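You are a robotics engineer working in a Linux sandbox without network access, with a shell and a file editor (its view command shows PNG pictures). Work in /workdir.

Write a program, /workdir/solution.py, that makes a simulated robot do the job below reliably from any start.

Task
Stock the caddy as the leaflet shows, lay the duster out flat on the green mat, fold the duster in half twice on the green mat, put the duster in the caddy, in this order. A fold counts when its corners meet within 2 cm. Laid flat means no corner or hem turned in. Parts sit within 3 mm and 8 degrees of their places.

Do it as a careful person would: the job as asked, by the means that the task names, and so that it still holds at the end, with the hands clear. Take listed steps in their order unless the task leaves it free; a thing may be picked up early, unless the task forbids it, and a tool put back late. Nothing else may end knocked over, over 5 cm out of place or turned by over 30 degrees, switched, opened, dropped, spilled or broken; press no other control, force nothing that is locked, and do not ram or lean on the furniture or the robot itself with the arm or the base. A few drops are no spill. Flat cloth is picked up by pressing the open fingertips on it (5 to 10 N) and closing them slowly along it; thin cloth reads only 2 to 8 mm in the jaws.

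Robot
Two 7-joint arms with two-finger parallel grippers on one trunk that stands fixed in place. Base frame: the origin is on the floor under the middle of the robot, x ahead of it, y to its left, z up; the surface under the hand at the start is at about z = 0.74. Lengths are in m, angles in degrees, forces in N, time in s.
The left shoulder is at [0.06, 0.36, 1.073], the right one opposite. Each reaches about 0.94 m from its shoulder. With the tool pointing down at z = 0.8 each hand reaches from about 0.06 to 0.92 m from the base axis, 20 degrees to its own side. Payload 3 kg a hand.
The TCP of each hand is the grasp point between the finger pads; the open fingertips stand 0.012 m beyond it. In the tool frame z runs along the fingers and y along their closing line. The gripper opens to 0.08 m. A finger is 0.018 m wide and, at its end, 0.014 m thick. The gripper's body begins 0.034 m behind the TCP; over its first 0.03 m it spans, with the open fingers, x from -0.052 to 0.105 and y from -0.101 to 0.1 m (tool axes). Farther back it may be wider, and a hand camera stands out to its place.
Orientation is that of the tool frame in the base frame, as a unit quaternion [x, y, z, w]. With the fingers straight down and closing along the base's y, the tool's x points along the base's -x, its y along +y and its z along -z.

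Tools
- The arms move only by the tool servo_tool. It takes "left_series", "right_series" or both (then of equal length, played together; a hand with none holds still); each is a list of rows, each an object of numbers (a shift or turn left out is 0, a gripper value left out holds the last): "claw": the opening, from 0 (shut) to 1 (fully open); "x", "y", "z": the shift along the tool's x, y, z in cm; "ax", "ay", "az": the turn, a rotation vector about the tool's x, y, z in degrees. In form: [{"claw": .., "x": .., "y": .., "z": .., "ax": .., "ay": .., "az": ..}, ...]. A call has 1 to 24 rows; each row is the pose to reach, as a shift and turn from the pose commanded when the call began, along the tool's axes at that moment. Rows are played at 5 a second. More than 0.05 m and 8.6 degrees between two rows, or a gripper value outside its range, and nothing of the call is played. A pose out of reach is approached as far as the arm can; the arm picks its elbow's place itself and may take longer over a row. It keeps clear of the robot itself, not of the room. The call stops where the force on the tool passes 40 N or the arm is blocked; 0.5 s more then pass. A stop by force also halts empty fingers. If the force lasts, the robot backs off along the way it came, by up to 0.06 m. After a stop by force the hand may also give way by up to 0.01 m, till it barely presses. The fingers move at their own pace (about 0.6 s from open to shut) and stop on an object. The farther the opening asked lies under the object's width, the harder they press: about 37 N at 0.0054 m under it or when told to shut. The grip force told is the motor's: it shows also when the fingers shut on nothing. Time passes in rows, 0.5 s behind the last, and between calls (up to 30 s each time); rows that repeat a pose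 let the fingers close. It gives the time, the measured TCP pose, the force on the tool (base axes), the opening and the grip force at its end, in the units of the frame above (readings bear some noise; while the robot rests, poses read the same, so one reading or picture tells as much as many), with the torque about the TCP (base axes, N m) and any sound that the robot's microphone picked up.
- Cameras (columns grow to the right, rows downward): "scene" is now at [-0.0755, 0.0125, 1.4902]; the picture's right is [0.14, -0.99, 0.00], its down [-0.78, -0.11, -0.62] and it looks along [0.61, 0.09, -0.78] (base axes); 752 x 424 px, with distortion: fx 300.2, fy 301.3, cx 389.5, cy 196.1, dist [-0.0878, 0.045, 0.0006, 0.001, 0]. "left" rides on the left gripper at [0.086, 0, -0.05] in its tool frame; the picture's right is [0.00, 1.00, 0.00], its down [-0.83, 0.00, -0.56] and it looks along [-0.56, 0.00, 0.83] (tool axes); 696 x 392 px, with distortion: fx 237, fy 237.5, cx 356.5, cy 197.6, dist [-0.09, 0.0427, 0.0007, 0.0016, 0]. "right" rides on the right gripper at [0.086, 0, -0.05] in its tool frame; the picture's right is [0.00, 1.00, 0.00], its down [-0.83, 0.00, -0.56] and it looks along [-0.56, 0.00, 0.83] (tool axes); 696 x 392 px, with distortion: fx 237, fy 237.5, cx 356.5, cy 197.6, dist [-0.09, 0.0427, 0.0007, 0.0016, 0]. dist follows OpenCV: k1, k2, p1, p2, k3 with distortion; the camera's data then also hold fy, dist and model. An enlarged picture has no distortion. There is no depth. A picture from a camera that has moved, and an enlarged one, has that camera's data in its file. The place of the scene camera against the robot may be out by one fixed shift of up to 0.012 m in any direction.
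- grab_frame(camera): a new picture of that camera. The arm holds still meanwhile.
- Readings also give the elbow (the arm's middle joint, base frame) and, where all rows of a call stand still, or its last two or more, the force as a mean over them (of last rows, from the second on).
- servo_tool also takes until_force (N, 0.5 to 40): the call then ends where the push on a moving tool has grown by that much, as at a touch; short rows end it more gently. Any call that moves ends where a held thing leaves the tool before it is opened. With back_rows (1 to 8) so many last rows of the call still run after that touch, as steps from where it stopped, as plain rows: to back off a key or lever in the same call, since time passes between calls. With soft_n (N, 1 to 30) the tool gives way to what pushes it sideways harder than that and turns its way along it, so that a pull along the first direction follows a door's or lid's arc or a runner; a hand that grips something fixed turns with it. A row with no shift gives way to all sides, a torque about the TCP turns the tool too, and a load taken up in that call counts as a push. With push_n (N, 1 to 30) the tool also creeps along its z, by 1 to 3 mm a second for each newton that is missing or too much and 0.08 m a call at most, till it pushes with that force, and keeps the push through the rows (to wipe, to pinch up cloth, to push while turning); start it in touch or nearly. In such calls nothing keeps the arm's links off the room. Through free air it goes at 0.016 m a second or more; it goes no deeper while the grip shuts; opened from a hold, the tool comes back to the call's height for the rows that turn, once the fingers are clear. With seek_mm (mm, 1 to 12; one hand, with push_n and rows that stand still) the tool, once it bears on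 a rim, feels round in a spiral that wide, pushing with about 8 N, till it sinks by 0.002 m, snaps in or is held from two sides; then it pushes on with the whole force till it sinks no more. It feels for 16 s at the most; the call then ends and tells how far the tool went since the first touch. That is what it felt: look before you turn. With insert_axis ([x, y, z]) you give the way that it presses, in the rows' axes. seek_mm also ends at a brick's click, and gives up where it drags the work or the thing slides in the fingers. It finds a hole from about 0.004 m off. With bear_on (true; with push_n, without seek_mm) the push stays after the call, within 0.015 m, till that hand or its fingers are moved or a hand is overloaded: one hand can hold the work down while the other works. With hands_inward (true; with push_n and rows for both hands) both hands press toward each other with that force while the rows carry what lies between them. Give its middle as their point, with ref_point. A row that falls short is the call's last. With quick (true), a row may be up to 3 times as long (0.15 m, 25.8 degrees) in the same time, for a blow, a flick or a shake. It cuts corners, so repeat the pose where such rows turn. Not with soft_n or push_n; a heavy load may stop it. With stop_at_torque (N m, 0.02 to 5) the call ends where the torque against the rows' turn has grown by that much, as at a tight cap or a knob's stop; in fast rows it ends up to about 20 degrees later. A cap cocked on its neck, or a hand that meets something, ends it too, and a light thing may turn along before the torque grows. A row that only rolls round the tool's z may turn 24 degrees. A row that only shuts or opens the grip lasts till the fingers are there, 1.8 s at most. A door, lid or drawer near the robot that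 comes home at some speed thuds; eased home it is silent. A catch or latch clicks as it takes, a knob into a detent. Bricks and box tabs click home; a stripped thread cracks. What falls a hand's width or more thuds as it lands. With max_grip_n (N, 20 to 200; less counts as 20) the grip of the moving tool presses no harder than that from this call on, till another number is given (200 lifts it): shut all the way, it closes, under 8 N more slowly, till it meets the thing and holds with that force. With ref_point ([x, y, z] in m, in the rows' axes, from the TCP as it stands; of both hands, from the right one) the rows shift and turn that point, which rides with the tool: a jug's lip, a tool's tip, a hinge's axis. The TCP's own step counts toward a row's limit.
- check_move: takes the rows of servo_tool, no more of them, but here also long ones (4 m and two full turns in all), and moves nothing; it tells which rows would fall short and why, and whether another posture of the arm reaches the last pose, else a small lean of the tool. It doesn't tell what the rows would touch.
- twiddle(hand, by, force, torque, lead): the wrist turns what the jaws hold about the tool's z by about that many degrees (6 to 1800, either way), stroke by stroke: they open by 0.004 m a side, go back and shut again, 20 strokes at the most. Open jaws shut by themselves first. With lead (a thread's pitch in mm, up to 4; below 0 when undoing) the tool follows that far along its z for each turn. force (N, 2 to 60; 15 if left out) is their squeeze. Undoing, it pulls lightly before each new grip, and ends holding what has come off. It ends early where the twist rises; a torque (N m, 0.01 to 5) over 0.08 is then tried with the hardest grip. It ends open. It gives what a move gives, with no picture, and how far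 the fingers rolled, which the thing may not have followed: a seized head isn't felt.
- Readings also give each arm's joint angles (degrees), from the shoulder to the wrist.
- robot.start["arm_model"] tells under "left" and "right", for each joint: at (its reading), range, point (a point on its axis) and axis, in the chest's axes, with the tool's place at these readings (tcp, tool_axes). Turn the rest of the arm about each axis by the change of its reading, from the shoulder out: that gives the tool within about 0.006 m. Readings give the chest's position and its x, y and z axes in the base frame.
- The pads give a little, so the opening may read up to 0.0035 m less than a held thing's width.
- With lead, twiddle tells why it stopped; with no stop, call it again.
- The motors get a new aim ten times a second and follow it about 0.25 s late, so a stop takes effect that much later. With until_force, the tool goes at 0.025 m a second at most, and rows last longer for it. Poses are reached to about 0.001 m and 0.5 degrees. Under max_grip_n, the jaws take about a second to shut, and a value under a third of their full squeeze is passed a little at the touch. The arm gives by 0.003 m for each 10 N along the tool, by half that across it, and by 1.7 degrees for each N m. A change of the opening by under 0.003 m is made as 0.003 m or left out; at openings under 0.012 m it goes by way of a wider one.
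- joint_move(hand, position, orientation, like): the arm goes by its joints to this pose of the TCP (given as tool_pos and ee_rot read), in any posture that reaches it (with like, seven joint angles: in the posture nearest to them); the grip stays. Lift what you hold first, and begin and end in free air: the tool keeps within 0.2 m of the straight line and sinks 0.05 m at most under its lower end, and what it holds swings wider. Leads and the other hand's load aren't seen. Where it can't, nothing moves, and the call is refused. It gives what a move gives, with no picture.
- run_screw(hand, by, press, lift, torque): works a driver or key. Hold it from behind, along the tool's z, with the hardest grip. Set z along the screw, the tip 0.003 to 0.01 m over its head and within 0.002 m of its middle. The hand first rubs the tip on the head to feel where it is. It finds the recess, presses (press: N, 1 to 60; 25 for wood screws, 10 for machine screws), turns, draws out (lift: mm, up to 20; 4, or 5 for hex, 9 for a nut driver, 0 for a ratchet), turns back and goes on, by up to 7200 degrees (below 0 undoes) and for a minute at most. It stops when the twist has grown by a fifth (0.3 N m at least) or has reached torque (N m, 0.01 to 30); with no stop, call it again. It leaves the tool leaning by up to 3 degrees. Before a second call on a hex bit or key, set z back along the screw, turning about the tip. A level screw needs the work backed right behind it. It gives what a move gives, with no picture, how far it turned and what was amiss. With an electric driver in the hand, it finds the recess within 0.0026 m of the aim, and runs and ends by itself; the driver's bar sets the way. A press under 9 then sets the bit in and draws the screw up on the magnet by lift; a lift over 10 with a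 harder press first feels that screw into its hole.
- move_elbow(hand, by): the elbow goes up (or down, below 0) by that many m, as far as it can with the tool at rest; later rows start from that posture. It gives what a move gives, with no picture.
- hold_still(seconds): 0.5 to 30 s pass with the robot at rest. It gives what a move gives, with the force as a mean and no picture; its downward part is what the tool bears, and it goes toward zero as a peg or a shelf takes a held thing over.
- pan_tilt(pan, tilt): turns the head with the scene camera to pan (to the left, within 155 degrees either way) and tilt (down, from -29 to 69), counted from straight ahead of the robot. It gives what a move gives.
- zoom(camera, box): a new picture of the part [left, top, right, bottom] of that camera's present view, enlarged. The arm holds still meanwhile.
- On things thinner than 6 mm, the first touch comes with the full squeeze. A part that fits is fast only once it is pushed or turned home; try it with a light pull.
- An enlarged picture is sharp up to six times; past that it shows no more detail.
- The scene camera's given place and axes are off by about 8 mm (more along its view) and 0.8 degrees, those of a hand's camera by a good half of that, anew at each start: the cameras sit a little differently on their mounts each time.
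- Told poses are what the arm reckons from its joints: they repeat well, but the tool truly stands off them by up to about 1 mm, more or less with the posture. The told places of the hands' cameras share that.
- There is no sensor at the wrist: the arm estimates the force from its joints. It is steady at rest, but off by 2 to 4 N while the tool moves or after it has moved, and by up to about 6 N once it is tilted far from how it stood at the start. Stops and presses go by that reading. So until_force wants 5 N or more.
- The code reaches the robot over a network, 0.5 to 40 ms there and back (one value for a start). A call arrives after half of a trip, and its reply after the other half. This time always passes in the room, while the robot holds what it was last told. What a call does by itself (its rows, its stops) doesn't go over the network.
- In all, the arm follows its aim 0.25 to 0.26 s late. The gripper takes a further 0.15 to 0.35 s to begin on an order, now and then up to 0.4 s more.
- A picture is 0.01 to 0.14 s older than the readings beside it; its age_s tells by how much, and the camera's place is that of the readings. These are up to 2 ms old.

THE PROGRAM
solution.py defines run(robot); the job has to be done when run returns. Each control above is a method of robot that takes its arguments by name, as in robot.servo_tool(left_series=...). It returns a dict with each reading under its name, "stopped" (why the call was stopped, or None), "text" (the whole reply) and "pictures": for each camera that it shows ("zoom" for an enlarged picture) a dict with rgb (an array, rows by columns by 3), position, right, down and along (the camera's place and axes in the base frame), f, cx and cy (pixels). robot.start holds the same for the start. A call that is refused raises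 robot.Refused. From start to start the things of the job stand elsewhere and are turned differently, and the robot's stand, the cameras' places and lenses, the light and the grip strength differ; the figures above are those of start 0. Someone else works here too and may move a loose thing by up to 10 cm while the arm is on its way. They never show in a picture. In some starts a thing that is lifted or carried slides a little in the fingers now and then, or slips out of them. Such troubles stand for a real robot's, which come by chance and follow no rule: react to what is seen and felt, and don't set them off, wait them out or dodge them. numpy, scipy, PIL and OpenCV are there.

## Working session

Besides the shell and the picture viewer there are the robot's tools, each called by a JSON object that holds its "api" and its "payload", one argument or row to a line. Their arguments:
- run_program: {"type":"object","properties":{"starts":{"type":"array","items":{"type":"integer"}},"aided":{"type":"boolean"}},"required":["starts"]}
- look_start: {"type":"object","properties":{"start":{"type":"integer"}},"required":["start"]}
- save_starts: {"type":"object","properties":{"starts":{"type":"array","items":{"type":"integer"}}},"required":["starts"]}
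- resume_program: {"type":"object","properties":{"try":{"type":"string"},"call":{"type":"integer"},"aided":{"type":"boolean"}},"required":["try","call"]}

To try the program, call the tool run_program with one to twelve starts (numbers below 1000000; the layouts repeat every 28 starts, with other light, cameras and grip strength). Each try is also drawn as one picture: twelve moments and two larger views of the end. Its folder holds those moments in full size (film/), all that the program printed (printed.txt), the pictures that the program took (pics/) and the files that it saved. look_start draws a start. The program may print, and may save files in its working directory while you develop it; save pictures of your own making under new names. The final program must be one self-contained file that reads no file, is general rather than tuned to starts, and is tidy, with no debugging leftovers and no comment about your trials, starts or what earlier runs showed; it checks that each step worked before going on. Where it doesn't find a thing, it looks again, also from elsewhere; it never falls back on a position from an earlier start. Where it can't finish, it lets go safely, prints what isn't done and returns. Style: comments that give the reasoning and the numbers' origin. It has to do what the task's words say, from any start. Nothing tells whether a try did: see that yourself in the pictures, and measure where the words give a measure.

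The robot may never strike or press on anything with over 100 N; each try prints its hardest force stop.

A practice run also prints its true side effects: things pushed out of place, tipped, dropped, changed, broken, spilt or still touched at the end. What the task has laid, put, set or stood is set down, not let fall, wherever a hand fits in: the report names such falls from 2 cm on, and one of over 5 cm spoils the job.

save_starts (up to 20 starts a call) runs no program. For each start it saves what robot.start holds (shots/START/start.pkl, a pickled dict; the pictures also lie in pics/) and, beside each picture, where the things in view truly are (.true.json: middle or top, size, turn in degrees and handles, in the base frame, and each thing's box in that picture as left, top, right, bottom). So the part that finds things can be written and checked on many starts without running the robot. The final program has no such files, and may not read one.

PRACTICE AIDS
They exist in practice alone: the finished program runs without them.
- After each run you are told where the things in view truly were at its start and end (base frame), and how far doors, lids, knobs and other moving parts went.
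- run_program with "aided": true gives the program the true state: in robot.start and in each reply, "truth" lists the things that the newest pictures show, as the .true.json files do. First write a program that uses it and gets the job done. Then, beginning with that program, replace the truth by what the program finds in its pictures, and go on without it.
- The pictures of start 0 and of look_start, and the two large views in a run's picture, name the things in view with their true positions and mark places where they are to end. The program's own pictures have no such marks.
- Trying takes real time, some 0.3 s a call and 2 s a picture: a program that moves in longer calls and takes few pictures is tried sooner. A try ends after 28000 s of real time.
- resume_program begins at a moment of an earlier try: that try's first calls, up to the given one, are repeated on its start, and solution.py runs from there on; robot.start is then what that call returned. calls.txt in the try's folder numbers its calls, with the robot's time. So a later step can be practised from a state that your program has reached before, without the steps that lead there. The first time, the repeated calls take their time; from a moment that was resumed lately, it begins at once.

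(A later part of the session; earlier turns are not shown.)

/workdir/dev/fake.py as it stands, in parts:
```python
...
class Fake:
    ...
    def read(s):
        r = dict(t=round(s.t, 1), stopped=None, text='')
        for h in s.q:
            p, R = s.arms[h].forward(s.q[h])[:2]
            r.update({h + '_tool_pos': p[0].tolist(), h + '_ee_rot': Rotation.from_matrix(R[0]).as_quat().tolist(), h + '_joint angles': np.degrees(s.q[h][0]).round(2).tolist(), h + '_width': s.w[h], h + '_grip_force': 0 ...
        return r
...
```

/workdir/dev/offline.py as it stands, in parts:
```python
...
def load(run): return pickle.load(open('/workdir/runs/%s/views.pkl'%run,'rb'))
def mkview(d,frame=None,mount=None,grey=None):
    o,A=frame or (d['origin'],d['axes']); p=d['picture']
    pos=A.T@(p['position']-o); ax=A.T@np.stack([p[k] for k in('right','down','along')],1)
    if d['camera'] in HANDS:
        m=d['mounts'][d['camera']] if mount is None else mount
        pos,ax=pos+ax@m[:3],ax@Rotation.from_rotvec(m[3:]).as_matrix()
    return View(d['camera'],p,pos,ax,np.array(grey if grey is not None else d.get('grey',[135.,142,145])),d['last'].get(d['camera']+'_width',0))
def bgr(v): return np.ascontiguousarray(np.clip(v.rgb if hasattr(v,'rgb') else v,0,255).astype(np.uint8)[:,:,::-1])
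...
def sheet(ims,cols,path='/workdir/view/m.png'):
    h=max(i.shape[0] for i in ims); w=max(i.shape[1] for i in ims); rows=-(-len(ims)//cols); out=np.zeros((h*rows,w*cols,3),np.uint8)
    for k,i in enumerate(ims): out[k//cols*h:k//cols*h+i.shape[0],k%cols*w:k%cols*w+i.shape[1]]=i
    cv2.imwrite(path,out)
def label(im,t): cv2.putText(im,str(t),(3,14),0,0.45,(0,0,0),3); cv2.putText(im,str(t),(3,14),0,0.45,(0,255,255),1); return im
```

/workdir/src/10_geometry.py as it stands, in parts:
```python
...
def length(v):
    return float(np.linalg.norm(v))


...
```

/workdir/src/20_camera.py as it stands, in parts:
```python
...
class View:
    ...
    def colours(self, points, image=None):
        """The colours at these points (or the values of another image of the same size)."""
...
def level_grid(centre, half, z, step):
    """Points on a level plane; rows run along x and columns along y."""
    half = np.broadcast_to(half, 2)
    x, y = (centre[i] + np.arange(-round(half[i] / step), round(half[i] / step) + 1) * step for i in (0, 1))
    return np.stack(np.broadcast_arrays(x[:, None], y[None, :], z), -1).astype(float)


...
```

```bash
cd /workdir; for s in 92 97 37; do echo "== $s"; grep -vE "^\s+(travel|route)" runs/087_start$s/log.txt | cut -c1-230 | tail -n 75; done
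```

```text
== 92
 313.5 call 137 take True [('right', [155.0, -84.0], 'slide', 1.7), ('left', [-7.0, 46.0], 'slide', 1.7)]
   call 140 servo_tool | stopped in row 6 (left hand): the force on the tool changed by as much as was asked; the commanded pose now lies on the row's line, as far along as th [('left', [194.0, 80.0, 310.0], [-2.0, -5.0, -1.0]), (
        let go span 0.220 [('right', 1.7, [-110.0, -81.0, 48.0]), ('left', 1.7, [-64.0, 134.0, 48.0])]
 344.8 call 151 LOOK area 0.861 mid [ 8. 16.] sides [218. 246. 211. 255.] short [5. 0. 0. 3.] real 635
        truth open 0.83 top 0.021 [[136, 123, 3], [-44, 140, 5], [-97, -72, 21], [95, -119, 9]] gaps [180, 304, 219, 245, 293, 198]
        smooth
 425.2 call 183 LOOK area 0.926 mid [-39.  43.] sides [242. 257. 207. 259.] short [9. 1. 3. 3.] real 703
        truth open 0.87 top 0.022 [[69, 180, 1], [-114, 149, 4], [-168, -70, 6], [77, -71, 9]] gaps [185, 344, 225, 251, 291, 245]
        smooth
 519.9 call 216 LOOK area 0.927 mid [-51.  48.] sides [245. 255. 209. 258.] short [9. 1. 4. 1.] real 786
        truth open 0.89 top 0.025 [[50, 192, 1], [-132, 145, 16], [-173, -75, 1], [74, -59, 9]] gaps [188, 347, 224, 252, 290, 247]
        tips [([75, -60], 0.98, 'c3:1'), ([-161, 166], 0.73, 'c1:36'), ([49, 188], 0.69, 'c0:3'), ([-176, -70], 0.51, 'c2:6')]
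        plan 2 span 0.185->0.186 SQUARE cost 3.4 (168, [0.0, 0.009], 1.6) cpu 1.2
   call 218 servo_tool | right hand out of reach, approached as far as the arm can: row 3 (row 3: the arm would meet the other arm; short by 0.029 m and 0.0 degrees) [('right', [67.0, -66.0, 294.0], [1.0, -1.0, -1.0])]
        model gap 0.041 [([-98.0, 28.0, 341.0], [24.9, -30.5, 28.7, 147.8, -7.8, 50.7, -109.1]), ([67.0, -66.0, 294.0], [-4.8, 2.4, 39.9, 121.7, -0.5, 57.7, -60.1])]
   call 219 servo_tool | left hand out of reach, approached as far as the arm can: row 1 (row 1: the arm would meet the other arm; short by 0.014 m and 4.0 degrees) [('left', [-98.0, 28.0, 341.0], [-3.0, 0.0, 0.0])]
        model gap 0.042 [([-98.0, 28.0, 341.0], [24.9, -30.4, 28.8, 147.8, -7.8, 50.7, -109.1]), ([67.0, -66.0, 294.0], [-4.8, 2.5, 39.9, 121.7, -0.5, 57.7, -60.1])]
        pinch right True w 5.4 z 15.8 F [ 2. -0.  4.] open 33
        pinch left True w 2.0 z 15.0 F [-0. -0. -1.] open 33
 570.5 call 236 take True [('right', [47.0, -28.0], 'slide', 5.4), ('left', [28.0, 155.0], 'slide', 2.0)]
   call 237 servo_tool | stopped in row 4 (right hand): the held thing left the tool; the commanded pose is now the measured one [('left', [33.0, 152.0, 51.0], [-1.0, -1.0, -1.0]), ('right', [51.0, -33.0, 50.0], [0.0, -0.0, -2.0])
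        let go span 0.184 [('right', 0.0, [63.0, -26.0, 18.0]), ('left', 2.0, [44.0, 157.0, 18.0])]
 589.3 call 246 LOOK area 0.711 mid [-32.  56.] sides [262. 213. 135. 262.] short [28.  6.  9.  8.] real 870
        truth open 0.68 top 0.029 [[35, 197, 1], [-69, 157, 15], [-154, -51, 4], [91, -13, 7]] gaps [112, 311, 224, 217, 233, 247]
        tips [([92, -14], 0.92, 'c3:0'), ([28, 198], 0.61, 'c0:7'), ([-89, 185], 0.46, 'c1:35'), ([-156, -46], 0.38, 'c2:5')]
        plan 2 span 0.184->0.323 SQUARE cost 4.0 (168, [0.0, 0.009], 1.6) cpu 1.4
        plan 2 span 0.209->0.323 SQUARE cost 6.3 (102, [0.0, -0.009], 8.0) cpu 2.4
   call 257 servo_tool | stopped in row 1 (right hand): the force on the tool passed its limit at 40 N (the readings are from after the stop); the commanded pose is now the me [('right', [-134.0, -40.0, 15.0], [0.0, 0.0, 1.0])]
        pinch right True w 1.7 z 15.5 F [0. 0. 1.] open 31
        pinch left True w 1.4 z 15.3 F [-0. -2. -0.] open 31
 630.4 call 261 take True [('right', [-134.0, -40.0], 'slide', 1.7), ('left', [71.0, -3.0], 'slide', 1.4)]
   call 264 servo_tool | stopped in row 5 (left hand): the force on the tool changed by as much as was asked; the commanded pose now lies on the row's line, as far along as th [('left', [144.0, -158.0, 309.0], [-3.0, -3.0, -1.0]),
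        let go span 0.219 [('right', 1.7, [-126.0, 56.0, 48.0]), ('left', 1.4, [89.0, 101.0, 48.0])]
 663.5 call 275 LOOK area 0.891 mid [-22.   5.] sides [216. 269. 265. 205.] short [ 8.  3. 22.  1.] real 1018
        truth open 0.84 top 0.028 [[89, -117, 11], [-132, -86, 3], [-124, 53, 7], [92, 133, 3]] gaps [223, 272, 139, 250, 313, 230]
        smooth
        no reach
 753.5 call 305 LOOK area 0.936 mid [-61.   7.] sides [212. 253. 249. 254.] short [3. 1. 5. 7.] real 1093
        truth open 0.89 top 0.023 [[34, -134, 8], [-179, -72, 1], [-177, 139, 7], [69, 114, 3]] gaps [221, 345, 211, 250, 310, 247]
        tips [([35, -136], 0.98, 'c0:1'), ([70, 110], 0.86, 'c3:3'), ([-180, 140], 0.74, 'c2:3'), ([-176, -106], 0.47, 'c1:33'), ([-186, -70], 0.34, 'c1:7')]
        plan 2 span 0.189->0.186 SQUARE cost 3.9 (-12, [0.0, 0.009], 2.5) cpu 1.2
   call 307 joint_move | refused: it found no way there; nothing moved []
   call 316 servo_tool | stopped in row 1 (left hand): the force on the tool passed its limit at 40 N (the readings are from after the stop); the commanded pose is now the mea [('left', [-155.0, 111.0, 17.0], [-2.0, -2.0, 1.0])]
        pinch left True w 1.7 z 16.7 F [-2. -2.  1.] open 33
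   call 318 servo_tool | stopped in row 5 (right hand): the force on the tool passed its limit at 40 N (the readings are from after the stop); the commanded pose is now the me [('right', [-173.0, -77.0, 15.0], [-1.0, -0.0, 3.0])]
        pinch right True w 2.4 z 15.4 F [-1. -1.  0.] open 33
 789.3 call 320 take True [('left', [-155.0, 111.0], 'slide', 1.7), ('right', [-157.0, -77.0], 'slide', 2.4)]
        let go span 0.186 [('left', 1.7, [105.0, 80.0, 46.0]), ('right', 2.4, [68.0, -102.0, 49.0])]
 819.9 call 333 LOOK area 0.922 mid [5. 4.] sides [213. 249. 243. 254.] short [3. 3. 2. 4.] real 1239
        truth open 0.87 top 0.020 [[-119, -113, 5], [84, -99, 18], [154, 99, 11], [-93, 136, 8]] gaps [203, 345, 210, 250, 294, 249]
        smooth
 892.7 call 361 LOOK area 1.009 mid [21. -2.] sides [250. 247. 255. 258.] short [ 2. 25.  3.  4.] real 1302
        truth open 0.95 top 0.018 [[-109, -123, 5], [124, -105, 3], [155, 111, 3], [-93, 129, 7]] gaps [233, 352, 218, 252, 319, 248]
        smooth
 918.5 call 372 LOOK area 1.010 mid [ 38. -21.] sides [254. 255. 251. 254.] short [ 1. 33.  3.  3.] real 1320
        truth open 0.96 top 0.015 [[-92, -141, 4], [130, -122, 3], [167, 100, 1], [-79, 110, 8]] gaps [222, 353, 225, 251, 312, 246]
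 929.7 call 379 LOOK area 0.992 mid [ 36. -19.] sides [246. 246. 255. 259.] short [ 5. 32.  7.  3.] real 1330
        truth open 0.95 top 0.016 [[-92, -141, 4], [119, -112, 2], [167, 99, 1], [-79, 110, 8]] gaps [212, 353, 216, 251, 297, 246]
        tips [([-79, 109], 0.96, 'c3:0'), ([-90, -143], 0.84, 'c0:2'), ([166, 99], 0.69, 'c2:1'), ([114, -144], 0.44, 'c1:31'), ([94, -153], 0.41, 'c1:47')]
        plan 2 span 0.189->0.186 SQUARE cost 0.3 (-12, [0.0, 0.009], 2.5) cpu 1.0
        pinch left True w 2.0 z 15.1 F [-2. -3. -0.] open 33
        pinch right True w 2.0 z 15.7 F [-1. -0.  1.] open 33
 964.1 call 394 take True [('left', [-57.0, 75.0], 'slide', 2.0), ('right', [-64.0, -114.0], 'slide', 2.0)]
        let go span 0.184 [('left', 2.0, [107.0, 80.0, 49.0]), ('right', 2.0, [69.0, -100.0, 47.0])]
 995.2 call 408 LOOK area 0.996 mid [-3. 24.] sides [242. 251. 258. 255.] short [19.  2. 12.  3.] real 1402
        truth open 0.94 top 0.024 [[80, -128, 15], [-134, -55, 15], [-89, 175, 12], [138, 103, 20]] gaps [226, 346, 234, 238, 314, 238]
        smooth
1045.8 call 430 LOOK area 1.021 mid [-2. 22.] sides [252. 252. 254. 255.] short [14.  2.  2.  2.] real 1439
        truth open 0.96 top 0.021 [[86, -130, 12], [-142, -57, 10], [-89, 175, 12], [149, 108, 14]] gaps [239, 351, 237, 246, 334, 247]
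        smooth
1058.7 call 437 LOOK area 1.021 mid [-3. 23.] sides [252. 251. 254. 254.] short [14.  2.  2.  2.] real 1455
        truth open 0.96 top 0.021 [[86, -130, 12], [-142, -57, 10], [-89, 175, 12], [149, 108, 13]] gaps [239, 351, 237, 246, 334, 247]
1069.8 call 444 LOOK area 1.022 mid [-8. 21.] sides [254. 253. 252. 254.] short [16.  2.  2.  1.] real 1470
        truth open 0.97 top 0.015 [[81, -133, 12], [-144, -60, 5], [-95, 172, 11], [143, 107, 14]] gaps [236, 352, 237, 247, 332, 246]
real 1477
== 97
        pinch left True w 2.0 z 16.2 F [-2.  1.  5.] open 31
 266.9 call 124 take True [('right', [-108.0, -10.0], 'slide', 1.8), ('left', [97.0, 94.0], 'slide', 2.0)]
   call 126 servo_tool | stopped in row 20 (left hand): the force on the tool changed by as much as was asked; the commanded pose now lies on the row's line, as far along as t [('left', [-18.0, 257.0, 310.0], [-3.0, -1.0, 1.0]), (
        let go span 0.309 [('right', 1.8, [-68.0, -131.0, 20.0]), ('left', 2.0, [151.0, 87.0, 21.0])]
 296.0 call 135 LOOK area 0.457 mid [ 9. -9.] sides [ 717. 1041.  257.  232.] short [ 18. 725.  29.  15.] real 544
        truth open 0.44 top 0.037 [[-2, 11, 5], [128, 23, 21], [-87, 51, 5], [-78, -130, 6]] gaps [131, 93, 217, 160, 257, 181]
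        peel
 319.8 call 145 LOOK area 0.415 mid [ 20. -18.] sides [199. 353. 133. 127.] short [11. 39. 41. 24.] real 569
        truth open 0.4 top 0.036 [[3, 2, 7], [128, 24, 23], [-74, 23, 3], [-78, -128, 6]] gaps [127, 79, 202, 153, 256, 151]
        tips [([-72, 24], 0.92, 'c2:1'), ([140, 72], 0.78, 'c1:49'), ([-78, -138], 0.76, 'c3:9'), ([-85, -117], 0.63, 'c3:12'), ([-51, -147], 0.6, 'c3:33')]
        plan 2 span 0.181->0.323 SQUARE cost 6.9 (168, [0.0, -0.009], 3.9) cpu 3.4
        pinch left True w 2.0 z 16.8 F [0. 1. 4.] open 28
        pinch right True w 1.6 z 16.1 F [1. 1. 0.] open 31
 358.7 call 160 take True [('left', [124.0, 56.0], 'slide', 2.0), ('right', [-52.0, 12.0], 'slide', 1.6)]
   call 163 servo_tool | stopped in row 14 (left hand): the force on the tool changed by as much as was asked; the commanded pose now lies on the row's line, as far along as t [('left', [196.0, 71.0, 310.0], [-1.0, -2.0, 1.0]), ('
        let go span 0.223 [('left', 2.0, [-64.0, 118.0, 48.0]), ('right', 1.6, [-110.0, -100.0, 47.0])]
 391.8 call 174 LOOK area 0.870 mid [-2. -0.] sides [259. 252. 180. 246.] short [ 3.  8. 16. 10.] real 663
        truth open 0.82 top 0.023 [[99, 103, 2], [-37, 111, 4], [-139, -114, 10], [102, -115, 10]] gaps [136, 322, 247, 218, 265, 241]
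        smooth
 506.3 call 213 LOOK area 0.975 mid [10. 20.] sides [256. 252. 237. 253.] short [ 8.  6. 11. 29.] real 757
        truth open 0.93 top 0.017 [[125, 126, 2], [-43, 104, 3], [-128, -97, 8], [112, -106, 11]] gaps [169, 337, 218, 232, 261, 240]
        smooth
 582.7 call 241 LOOK area 0.976 mid [21. 27.] sides [247. 252. 248. 250.] short [ 1.  7.  3. 36.] real 835
        truth open 0.93 top 0.015 [[148, 132, 3], [-40, 114, 3], [-123, -74, 7], [115, -106, 11]] gaps [188, 340, 205, 240, 269, 240]
        tips [([160, 134], 0.96, 'c0:12'), ([127, -101], 0.92, 'c3:12'), ([-123, -75], 0.9, 'c2:1'), ([111, -113], 0.72, 'c3:8'), ([-90, 126], 0.64, 'c1:52')]
        plan 2 span 0.184->0.186 SQUARE cost 0.1 (168, [0.0, -0.009], 3.9) cpu 1.2
        pinch right True w 2.2 z 15.6 F [0. 0. 1.] open 33
        pinch left True w 2.0 z 15.6 F [ 0. -0.  2.] open 33
 613.6 call 255 take True [('right', [98.0, -79.0], 'slide', 2.2), ('left', [130.0, 102.0], 'slide', 2.0)]
        let go span 0.188 [('right', 2.0, [-108.0, -82.0, 49.0]), ('left', 2.0, [-68.0, 102.0, 48.0])]
   call 263 servo_tool | left hand out of reach, approached as far as the arm can: row 2 (row 2: joint 4 at its end (1 is at the shoulder); short by 0.012 m and 0.0 degrees) [('left', [-118.0, 113.0, 62.0], [-2.0, -1.0, 1.0]), ('r
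 644.2 call 269 LOOK area 0.990 mid [-18. -15.] sides [253. 248. 250. 259.] short [12. 12. 37.  7.] real 928
        truth open 0.94 top 0.015 [[-78, 141, 15], [82, 29, 3], [54, -147, 3], [-173, -84, 1]] gaps [195, 317, 178, 244, 278, 235]
        smooth
 695.2 call 289 LOOK area 0.998 mid [ -9. -17.] sides [257. 251. 245. 259.] short [ 9.  8. 36.  8.] real 980
        truth open 0.94 top 0.015 [[-69, 142, 15], [81, 27, 3], [64, -173, 1], [-167, -86, 1]] gaps [189, 342, 200, 248, 272, 246]
 706.5 call 296 LOOK area 0.996 mid [ -5. -15.] sides [258. 249. 243. 260.] short [ 7.  8. 34.  8.] real 993
        truth open 0.94 top 0.015 [[-63, 144, 15], [82, 27, 3], [69, -172, 2], [-163, -84, 2]] gaps [186, 342, 199, 249, 268, 248]
        tips [([139, -2], 0.89, 'c1:64'), ([-67, 148], 0.83, 'c0:5'), ([73, -169], 0.69, 'c2:5'), ([-161, -83], 0.48, 'c3:1'), ([101, 90], 0.37, 'c1:65')]
        plan 2 span 0.188->0.186 SQUARE cost 5.9 (78, [0.0, -0.009], 7.1) cpu 2.9
        pinch left True w 2.0 z 16.4 F [-1. -1.  9.] open 33
        pinch right True w 2.0 z 16.3 F [0. 1. 0.] open 33
 745.8 call 310 take True [('left', [-126.0, -76.0], 'slide', 2.0), ('right', [51.0, -143.0], 'slide', 2.0)]
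        let go span 0.189 [('left', 2.0, [-73.0, 98.0, 49.0]), ('right', 2.0, [112.0, 60.0, 50.0])]
 775.9 call 324 LOOK area 0.997 mid [-7. -9.] sides [247. 249. 258. 262.] short [ 8. 34.  9. 14.] real 1106
        truth open 0.94 top 0.019 [[-147, -113, 3], [47, -96, 4], [141, 71, 15], [-98, 119, 19]] gaps [194, 341, 191, 237, 259, 243]
        smooth
 853.5 call 355 LOOK area 1.004 mid [-12. -12.] sides [250. 254. 256. 254.] short [ 7. 35.  5.  6.] real 1171
        truth open 0.95 top 0.023 [[-150, -112, 3], [56, -123, 5], [138, 73, 15], [-104, 126, 17]] gaps [206, 342, 212, 242, 296, 247]
 864.6 call 362 LOOK area 1.008 mid [-12. -13.] sides [251. 254. 255. 256.] short [ 8. 34.  4.  6.] real 1182
        truth open 0.95 top 0.017 [[-150, -112, 3], [59, -128, 3], [137, 72, 15], [-104, 126, 17]] gaps [209, 341, 215, 242, 302, 246]
        tips [([-155, -111], 0.96, 'c0:4'), ([142, 76], 0.89, 'c2:5'), ([-105, 132], 0.65, 'c3:5'), ([96, -118], 0.39, 'c1:37')]
        plan 2 span 0.192->0.323 SQUARE cost 5.2 (168, [0.0, -0.009], 3.9) cpu 2.6
        pinch left True w 1.6 z 15.8 F [-1.  1.  6.] open 31
        pinch right False w 0.0 z 16.3 F [0. 2. 4.] open 28
        let go span 0.194 [('left', 1.6, [-136.0, -99.0, 16.0]), ('right', 0.0, [57.0, -117.0, 16.0])]
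 923.3 call 384 take False [('left', [-135.0, -99.0], 'slide', 39.8), ('right', [56.0, -117.0], 'slide', 40.0)]
   call 385 servo_tool | left hand out of reach, approached as far as the arm can: row 2 (row 2: the arm would meet the other arm; short by 0.024 m and 0.0 degrees) [('left', [-136.0, -100.0, 157.0], [-1.0, 0.0, 1.0])]
        model gap 0.035 [([-136.0, -100.0, 157.0], [40.1, -4.2, 15.1, 154.8, -0.4, 26.1, -2.8]), ([58.0, -117.0, 120.0], [37.1, 22.2, 1.5, 122.3, 8.7, 38.0, -134.7])]
 937.8 call 392 LOOK area 0.981 mid [-14. -11.] sides [246. 238. 260. 262.] short [19. 30.  7.  6.] real 1260
        truth open 0.93 top 0.018 [[-154, -105, 3], [60, -111, 4], [137, 72, 15], [-105, 124, 18]] gaps [214, 340, 198, 234, 287, 247]
        tips [([140, 75], 0.9, 'c2:3'), ([-154, -103], 0.89, 'c0:1'), ([30, -146], 0.74, 'c1:46'), ([-108, 129], 0.55, 'c3:5'), ([97, -107], 0.32, 'c1:36')]
        plan 2 span 0.192->0.186 SQUARE cost 4.2 (0, [0.027, 0.018], 3.7) cpu 2.5
        pinch left True w 7.4 z 16.7 F [-1. -0.  4.] open 36
        pinch right True w 2.0 z 15.5 F [-0.  0.  1.] open 36
 982.8 call 406 take True [('left', [-87.0, 96.0], 'slide', 7.4), ('right', [-127.0, -92.0], 'slide', 2.0)]
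        let go span 0.186 [('left', 2.2, [116.0, 111.0, 47.0]), ('right', 2.0, [119.0, -75.0, 50.0])]
1008.7 call 417 LOOK area 1.000 mid [24. 26.] sides [255. 257. 254. 251.] short [35.  8. 13.  4.] real 1342
        truth open 0.94 top 0.026 [[138, -100, 17], [-77, -64, 12], [-100, 152, 3], [143, 127, 3]] gaps [218, 346, 217, 227, 291, 244]
        smooth
1052.3 call 433 LOOK area 1.017 mid [17. 21.] sides [251. 257. 258. 254.] short [34.  5. 11.  3.] real 1368
        truth open 0.95 top 0.016 [[128, -108, 16], [-82, -72, 9], [-107, 147, 3], [136, 130, 3]] gaps [213, 347, 220, 238, 297, 243]
1089.5 call 447 LOOK area 1.021 mid [18. 21.] sides [250. 260. 262. 251.] short [34.  5. 14.  3.] real 1394
        truth open 0.96 top 0.016 [[127, -109, 16], [-80, -73, 8], [-109, 144, 3], [134, 130, 3]] gaps [210, 346, 218, 239, 295, 243]
real 1401
== 37
 328.1 call 138 take True [('right', [82.0, 34.0], 'slide', 2.4), ('left', [-78.0, 104.0], 'slide', 1.8)]
   call 141 servo_tool | stopped in row 3 (right hand): the force on the tool changed by as much as was asked; the commanded pose now lies on the row's line, as far along as t [('left', [189.0, 61.0, 310.0], [-1.0, -2.0, -2.0]), (
        let go span 0.183 [('right', 2.4, [-106.0, -62.0, 48.0]), ('left', 1.8, [-67.0, 117.0, 48.0])]
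 361.3 call 153 LOOK area 0.659 mid [-36.  -5.] sides [158. 233. 181. 258.] short [ 5. 14.  5.  0.] real 607
        truth open 0.63 top 0.017 [[89, 68, 3], [-20, -150, 4], [-138, -87, 4], [-57, 145, 3]] gaps [244, 275, 133, 165, 297, 245]
        tips [([86, 69], 0.94, 'c0:3'), ([-22, -149], 0.66, 'c1:3'), ([-71, 145], 0.62, 'c3:13'), ([-151, -100], 0.58, 'c2:18'), ([-40, 141], 0.44, 'c3:18')]
        plan 2 span 0.207->0.323 SQUARE cost 2.6 (168, [0.0, 0.009], 1.4) cpu 1.5
        pinch right True w 2.1 z 15.2 F [0. 1. 0.] open 31
        pinch left True w 1.8 z 15.6 F [1. 1. 0.] open 31
 392.9 call 166 take True [('right', [-27.0, -127.0], 'slide', 2.1), ('left', [66.0, 58.0], 'slide', 1.8)]
   call 168 servo_tool | stopped in row 7 (right hand): the force on the tool changed by as much as was asked; the commanded pose now lies on the row's line, as far along as t [('left', [194.0, 81.0, 309.0], [-0.0, -2.0, 0.0]), ('
        let go span 0.219 [('right', 2.1, [-111.0, -80.0, 49.0]), ('left', 1.4, [-65.0, 134.0, 49.0])]
 423.7 call 179 LOOK area 0.859 mid [-2.  4.] sides [196. 255. 225. 254.] short [2. 6. 5. 1.] real 690
        truth open 0.82 top 0.015 [[-57, 155, 12], [-87, -81, 15], [62, -142, 11], [132, 94, 6]] gaps [237, 320, 161, 198, 280, 246]
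        smooth
 483.4 call 202 LOOK area 0.979 mid [-56.  12.] sides [227. 265. 271. 242.] short [24. 13.  5. 17.] real 762
        truth open 0.96 top 0.011 [[-121, 177, 3], [-194, -34, -33], [-6, -150, 11], [104, 71, 7]] gaps [225, 347, 225, 249, 318, 247]
        smooth
        no reach
 571.1 call 236 LOOK area 0.990 mid [-56.  14.] sides [225. 265. 273. 245.] short [12. 13.  5. 18.] real 835
        truth open 0.96 top 0.011 [[-121, 178, 3], [-195, -35, -33], [-6, -151, 11], [104, 71, 7]] gaps [228, 348, 226, 249, 320, 248]
        tips [([106, 72], 0.97, 'c3:1'), ([-5, -153], 0.75, 'c2:1'), ([-120, 178], 0.72, 'c0:1'), ([-179, -70], 0.45, 'c1:38'), ([-188, -50], 0.36, 'c1:16')]
        plan 2 span 0.195->0.186 SQUARE cost 0.0 (168, [0.0, 0.009], 1.4) cpu 1.3
        pinch right True w 2.1 z 15.5 F [-0.  2.  2.] open 33
        pinch left True w 2.1 z 15.3 F [ 0.  0. -0.] open 33
 604.1 call 250 take True [('right', [-17.0, -123.0], 'slide', 2.1), ('left', [72.0, 51.0], 'slide', 2.1)]
        let go span 0.185 [('right', 2.1, [-107.0, -62.0, 48.0]), ('left', 2.1, [-68.0, 118.0, 47.0])]
 634.6 call 264 LOOK area 1.028 mid [6. 8.] sides [253. 255. 258. 252.] short [ 4. 14.  4.  2.] real 937
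        truth open 0.97 top 0.017 [[157, 103, 3], [97, -128, 17], [-143, -84, 3], [-90, 156, 11]] gaps [238, 353, 244, 252, 339, 245]
        smooth
 646.1 call 271 LOOK area 1.035 mid [10.  5.] sides [255. 258. 255. 256.] short [ 4. 15.  2.  2.] real 951
        truth open 0.98 top 0.014 [[160, 99, 4], [100, -138, 6], [-139, -91, 3], [-87, 152, 11]] gaps [244, 353, 243, 252, 344, 248]
 656.9 call 278 LOOK area 1.031 mid [12. -0.] sides [255. 259. 253. 256.] short [ 4. 19.  2.  1.] real 963
        truth open 0.98 top 0.014 [[161, 96, 5], [105, -139, 3], [-136, -96, 3], [-85, 148, 10]] gaps [241, 353, 244, 251, 343, 249]
        tips [([161, 96], 0.96, 'c0:0'), ([105, -138], 0.93, 'c1:0'), ([-86, 149], 0.88, 'c3:1'), ([-136, -97], 0.81, 'c2:0'), ([75, -146], 0.57, 'c1:31')]
        plan 2 span 0.182->0.186 SQUARE cost 5.2 (168, [0.0, 0.009], 1.4) cpu 2.9
        pinch right True w 1.8 z 15.6 F [0. 2. 0.] open 33
        pinch left True w 2.1 z 16.4 F [ 1.  0. -1.] open 33
 707.7 call 295 take True [('right', [122.0, 83.0], 'slide', 1.8), ('left', [-57.0, 119.0], 'slide', 2.1)]
        let go span 0.187 [('right', 2.1, [-108.0, -64.0, 49.0]), ('left', 2.1, [-70.0, 119.0, 50.0])]
 737.8 call 309 LOOK area 1.010 mid [-8. 15.] sides [246. 252. 256. 255.] short [ 4. 17.  4.  4.] real 1073
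        truth open 0.95 top 0.017 [[-149, -89, 10], [90, -118, 3], [129, 119, 15], [-115, 153, 13]] gaps [240, 347, 240, 244, 339, 246]
        smooth
 768.4 call 325 LOOK area 1.024 mid [-8. 13.] sides [254. 253. 253. 253.] short [2. 8. 3. 4.] real 1115
        truth open 0.97 top 0.015 [[-153, -89, 7], [96, -127, 4], [129, 119, 15], [-115, 153, 13]] gaps [251, 350, 248, 244, 350, 246]
        iron
 823.9 call 348 LOOK area 1.036 mid [-8. 13.] sides [253. 255. 254. 254.] short [1. 5. 2. 3.] real 1159
        truth open 0.98 top 0.013 [[-153, -92, 6], [97, -132, 3], [134, 120, 9], [-117, 153, 10]] gaps [253, 356, 254, 247, 356, 253]
FLAT 348
        plan fold [(6, [1.0, -0.1], 0.3, -2.4), (7, [1.0, -0.1], 0.1, -0.8), (5, [1.0, -0.1], 0.1, -0.3)]
        pinch right True w 1.8 z 15.2 F [-1. -1.  9.] open 44
   call 358 servo_tool | stopped in row 5 (left hand): the force on the tool passed its limit at 40 N (the readings are from after the stop); the commanded pose is now the mea [('left', [7.0, 116.0, 16.0], [1.0, 0.0, -1.0])]
        pinch left False w 0.0 z 15.6 F [ 1.  0. -1.] open 44
        let go span 0.209 [('right', 1.8, [-23.0, -91.0, 15.0]), ('left', 0.0, [6.0, 116.0, 16.0])]
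 854.0 call 363 take False [('right', [-22.0, -90.0], 'tip', 39.9), ('left', [7.0, 116.0], 'tip', 39.9)]
 864.0 call 368 LOOK area 0.983 mid [-9. 13.] sides [235. 252. 251. 257.] short [0. 7. 5. 7.] real 1203
        truth open 0.93 top 0.015 [[-140, -99, 7], [84, -132, 3], [128, 116, 10], [-117, 148, 10]] gaps [226, 343, 251, 247, 344, 246]
        tips [([83, -131], 0.96, 'c1:1'), ([127, 119], 0.95, 'c2:2'), ([-121, 148], 0.82, 'c3:3'), ([-141, -100], 0.81, 'c0:1')]
        plan 2 span 0.187->0.323 SQUARE cost 8.2 (168, [0.0, 0.009], 1.4) cpu 2.8
        plan 2 span 0.206->0.323 SQUARE cost 4.7 (168, [0.0, 0.009], 1.4) cpu 1.5
        pinch right True w 1.8 z 15.2 F [ 1.  1. -0.] open 37
   call 380 servo_tool | stopped in row 9 (left hand): the force on the tool passed its limit at 40 N (the readings are from after the stop); the commanded pose is now the mea [('left', [-101.0, 126.0, 15.0], [-0.0, 2.0, 2.0])]
        pinch left True w 2.1 z 15.6 F [-0.  1. -1.] open 37
 896.1 call 382 take True [('right', [104.0, 101.0], 'slide', 1.8), ('left', [-100.0, 127.0], 'slide', 2.1)]
   call 385 servo_tool | stopped in row 5 (left hand): the force on the tool changed by as much as was asked; the commanded pose now lies on the row's line, as far along as th [('left', [193.0, 78.0, 311.0], [-1.0, -1.0, -2.0]), (
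        let go span 0.215 [('right', 1.8, [-109.0, -77.0, 47.0]), ('left', 2.1, [-65.0, 134.0, 48.0])]
 929.3 call 397 LOOK area 0.887 mid [14.  6.] sides [217. 255. 220. 254.] short [0. 5. 4. 1.] real 1325
        truth open 0.85 top 0.024 [[143, 112, 3], [101, -132, 4], [-101, -84, 24], [-49, 133, 6]] gaps [247, 313, 208, 193, 304, 223]
        smooth
 988.1 call 422 LOOK area 0.935 mid [-41.  12.] sides [228. 258. 233. 252.] short [4. 4. 4. 1.] real 1392
        truth open 0.89 top 0.032 [[100, 105, 3], [37, -137, 6], [-172, -66, 32], [-112, 140, 4]] gaps [250, 322, 222, 214, 315, 216]
        smooth
1081.7 call 455 LOOK area 0.980 mid [-67.  19.] sides [223. 264. 276. 247.] short [17. 11.  4. 22.] real 1488
        truth open 0.96 top 0.017 [[84, 101, 3], [12, -138, 7], [-188, -60, -40], [-158, 163, 13]] gaps [250, 318, 219, 249, 346, 231]
real 1495
```

```bash
cd /workdir; cat dev/pv.py | head -40; ls runs/087_start97 runs/087_start97/pics | head -80
```

```text
exec(open('/workdir/dev/offline.py').read())
# views at RESULT lines matching a word: pv.py word size run...
import re
word=sys.argv[1]; W=int(sys.argv[2]); ims=[]
for run in sys.argv[3:]:
    L=open('/workdir/runs/%s/log.txt'%run).read().split('\n'); V=[d for d in load(run) if 'held' in d]; n=0; done=0
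    for l in L:
        if 'LOOK area' in l: n+=1
        if l.startswith('RESULT') and re.search(word,l) and 'gap' in l and not done:
            d=V[n-1]; v=mkview(d); t=[t for t in d['truth'] if t['name']=='duster'][0]; done=1
            K=(np.array(t['own_corners'])-d['origin'])@d['axes']; c=(np.array(t.get('middle') or t.get('center') or t.get('centre'))-d['origin'])@d['axes']; h=0.085
            im=bgr(v.colours(level_grid(c[:2],h,0.008,2*h/W))[0][::-1,::-1])[:W,:W].copy()
            for i,k in enumerate(K):
                u=(int((h-(k[1]-c[1]))/(2*h)*W),int((h-(k[0]-c[0]))/(2*h)*W)); cv2.circle(im,u,2,(255,0,0),-1)
            ims.append(label(im,run+' '+re.search(r'gap \d+ \(\d+\)',l).group(0)))
sheet(ims,4)
runs/087_start97:
calls.txt
film
film.png
log.txt
pics
printed.txt
solution.py
t01.jpg
t02.jpg
t03.jpg
t04.jpg
t05.jpg
t06.jpg
t07.jpg
t08.jpg
t09.jpg
t10.jpg
t11.jpg
t12.jpg
t13.jpg
t14.jpg
t15.jpg
t16.jpg
t17.jpg
t18.jpg
t19.jpg
t20.jpg
views.pkl

runs/087_start97/pics:
000_left.json
000_left.png
000_right.json
000_right.png
000_scene.json
000_scene.png
007_left.json
007_left.png
009_left.json
009_left.png
012_left.json
012_left.png
014_left.json
014_left.png
017_left.json
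017_left.png
019_left.json
019_left.png
020_zoom.json
020_zoom.png
022_left.json
022_left.png
023_zoom.json
023_zoom.png
027_left.json
027_left.png
028_zoom.json
028_zoom.png
030_left.json
030_left.png
031_zoom.json
031_zoom.png
037_right.json
037_right.png
039_right.json
039_right.png
042_right.json
042_right.png
044_right.json
044_right.png
047_right.json
047_right.png
049_right.json
049_right.png
050_zoom.json
050_zoom.png
076_left.json
076_left.png
077_zoom.json
```

```bash
cd /workdir; cat > dev/big.py <<'E'
exec(open('/workdir/dev/offline.py').read())
# big.py size run... : views in which the duster is nearly open but a corner is far short
W=int(sys.argv[1]); ims=[]
for run in sys.argv[2:]:
    V=[d for d in load(run) if 'held' in d]
    for n,d in enumerate(V):
        t=[t for t in (d['truth'] or []) if t['name']=='duster']
        if not t: continue
        t=t[0]; K=(np.array(t['own_corners'])-d['origin'])@d['axes']
        dg=[length(K[0]-K[2]),length(K[1]-K[3])]
        if t.get('open',1)<0.9 and False: continue
        if not (max(dg)>0.335 and min(dg)<0.318): continue
        v=mkview(d); c=K.mean(0); h=0.19
        im=bgr(v.colours(level_grid(c[:2],h,0.004,2*h/W))[0][::-1,::-1])[:W,:W].copy()
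        for i,k in enumerate(K):
            u=(int((h-(k[1]-c[1]))/(2*h)*W),int((h-(k[0]-c[0]))/(2*h)*W)); cv2.circle(im,u,2,(255,0,0),-1); cv2.putText(im,"%d z%d"%(i,k[2]*1000),(u[0]+4,u[1]),0,0.4,(255,0,0))
        ims.append(label(im,run[4:]+' %d'%n))
print(len(ims)); sheet(ims[:20],5)
E
python3 dev/big.py 380 087_start97 087_start92
```

```text
18
```

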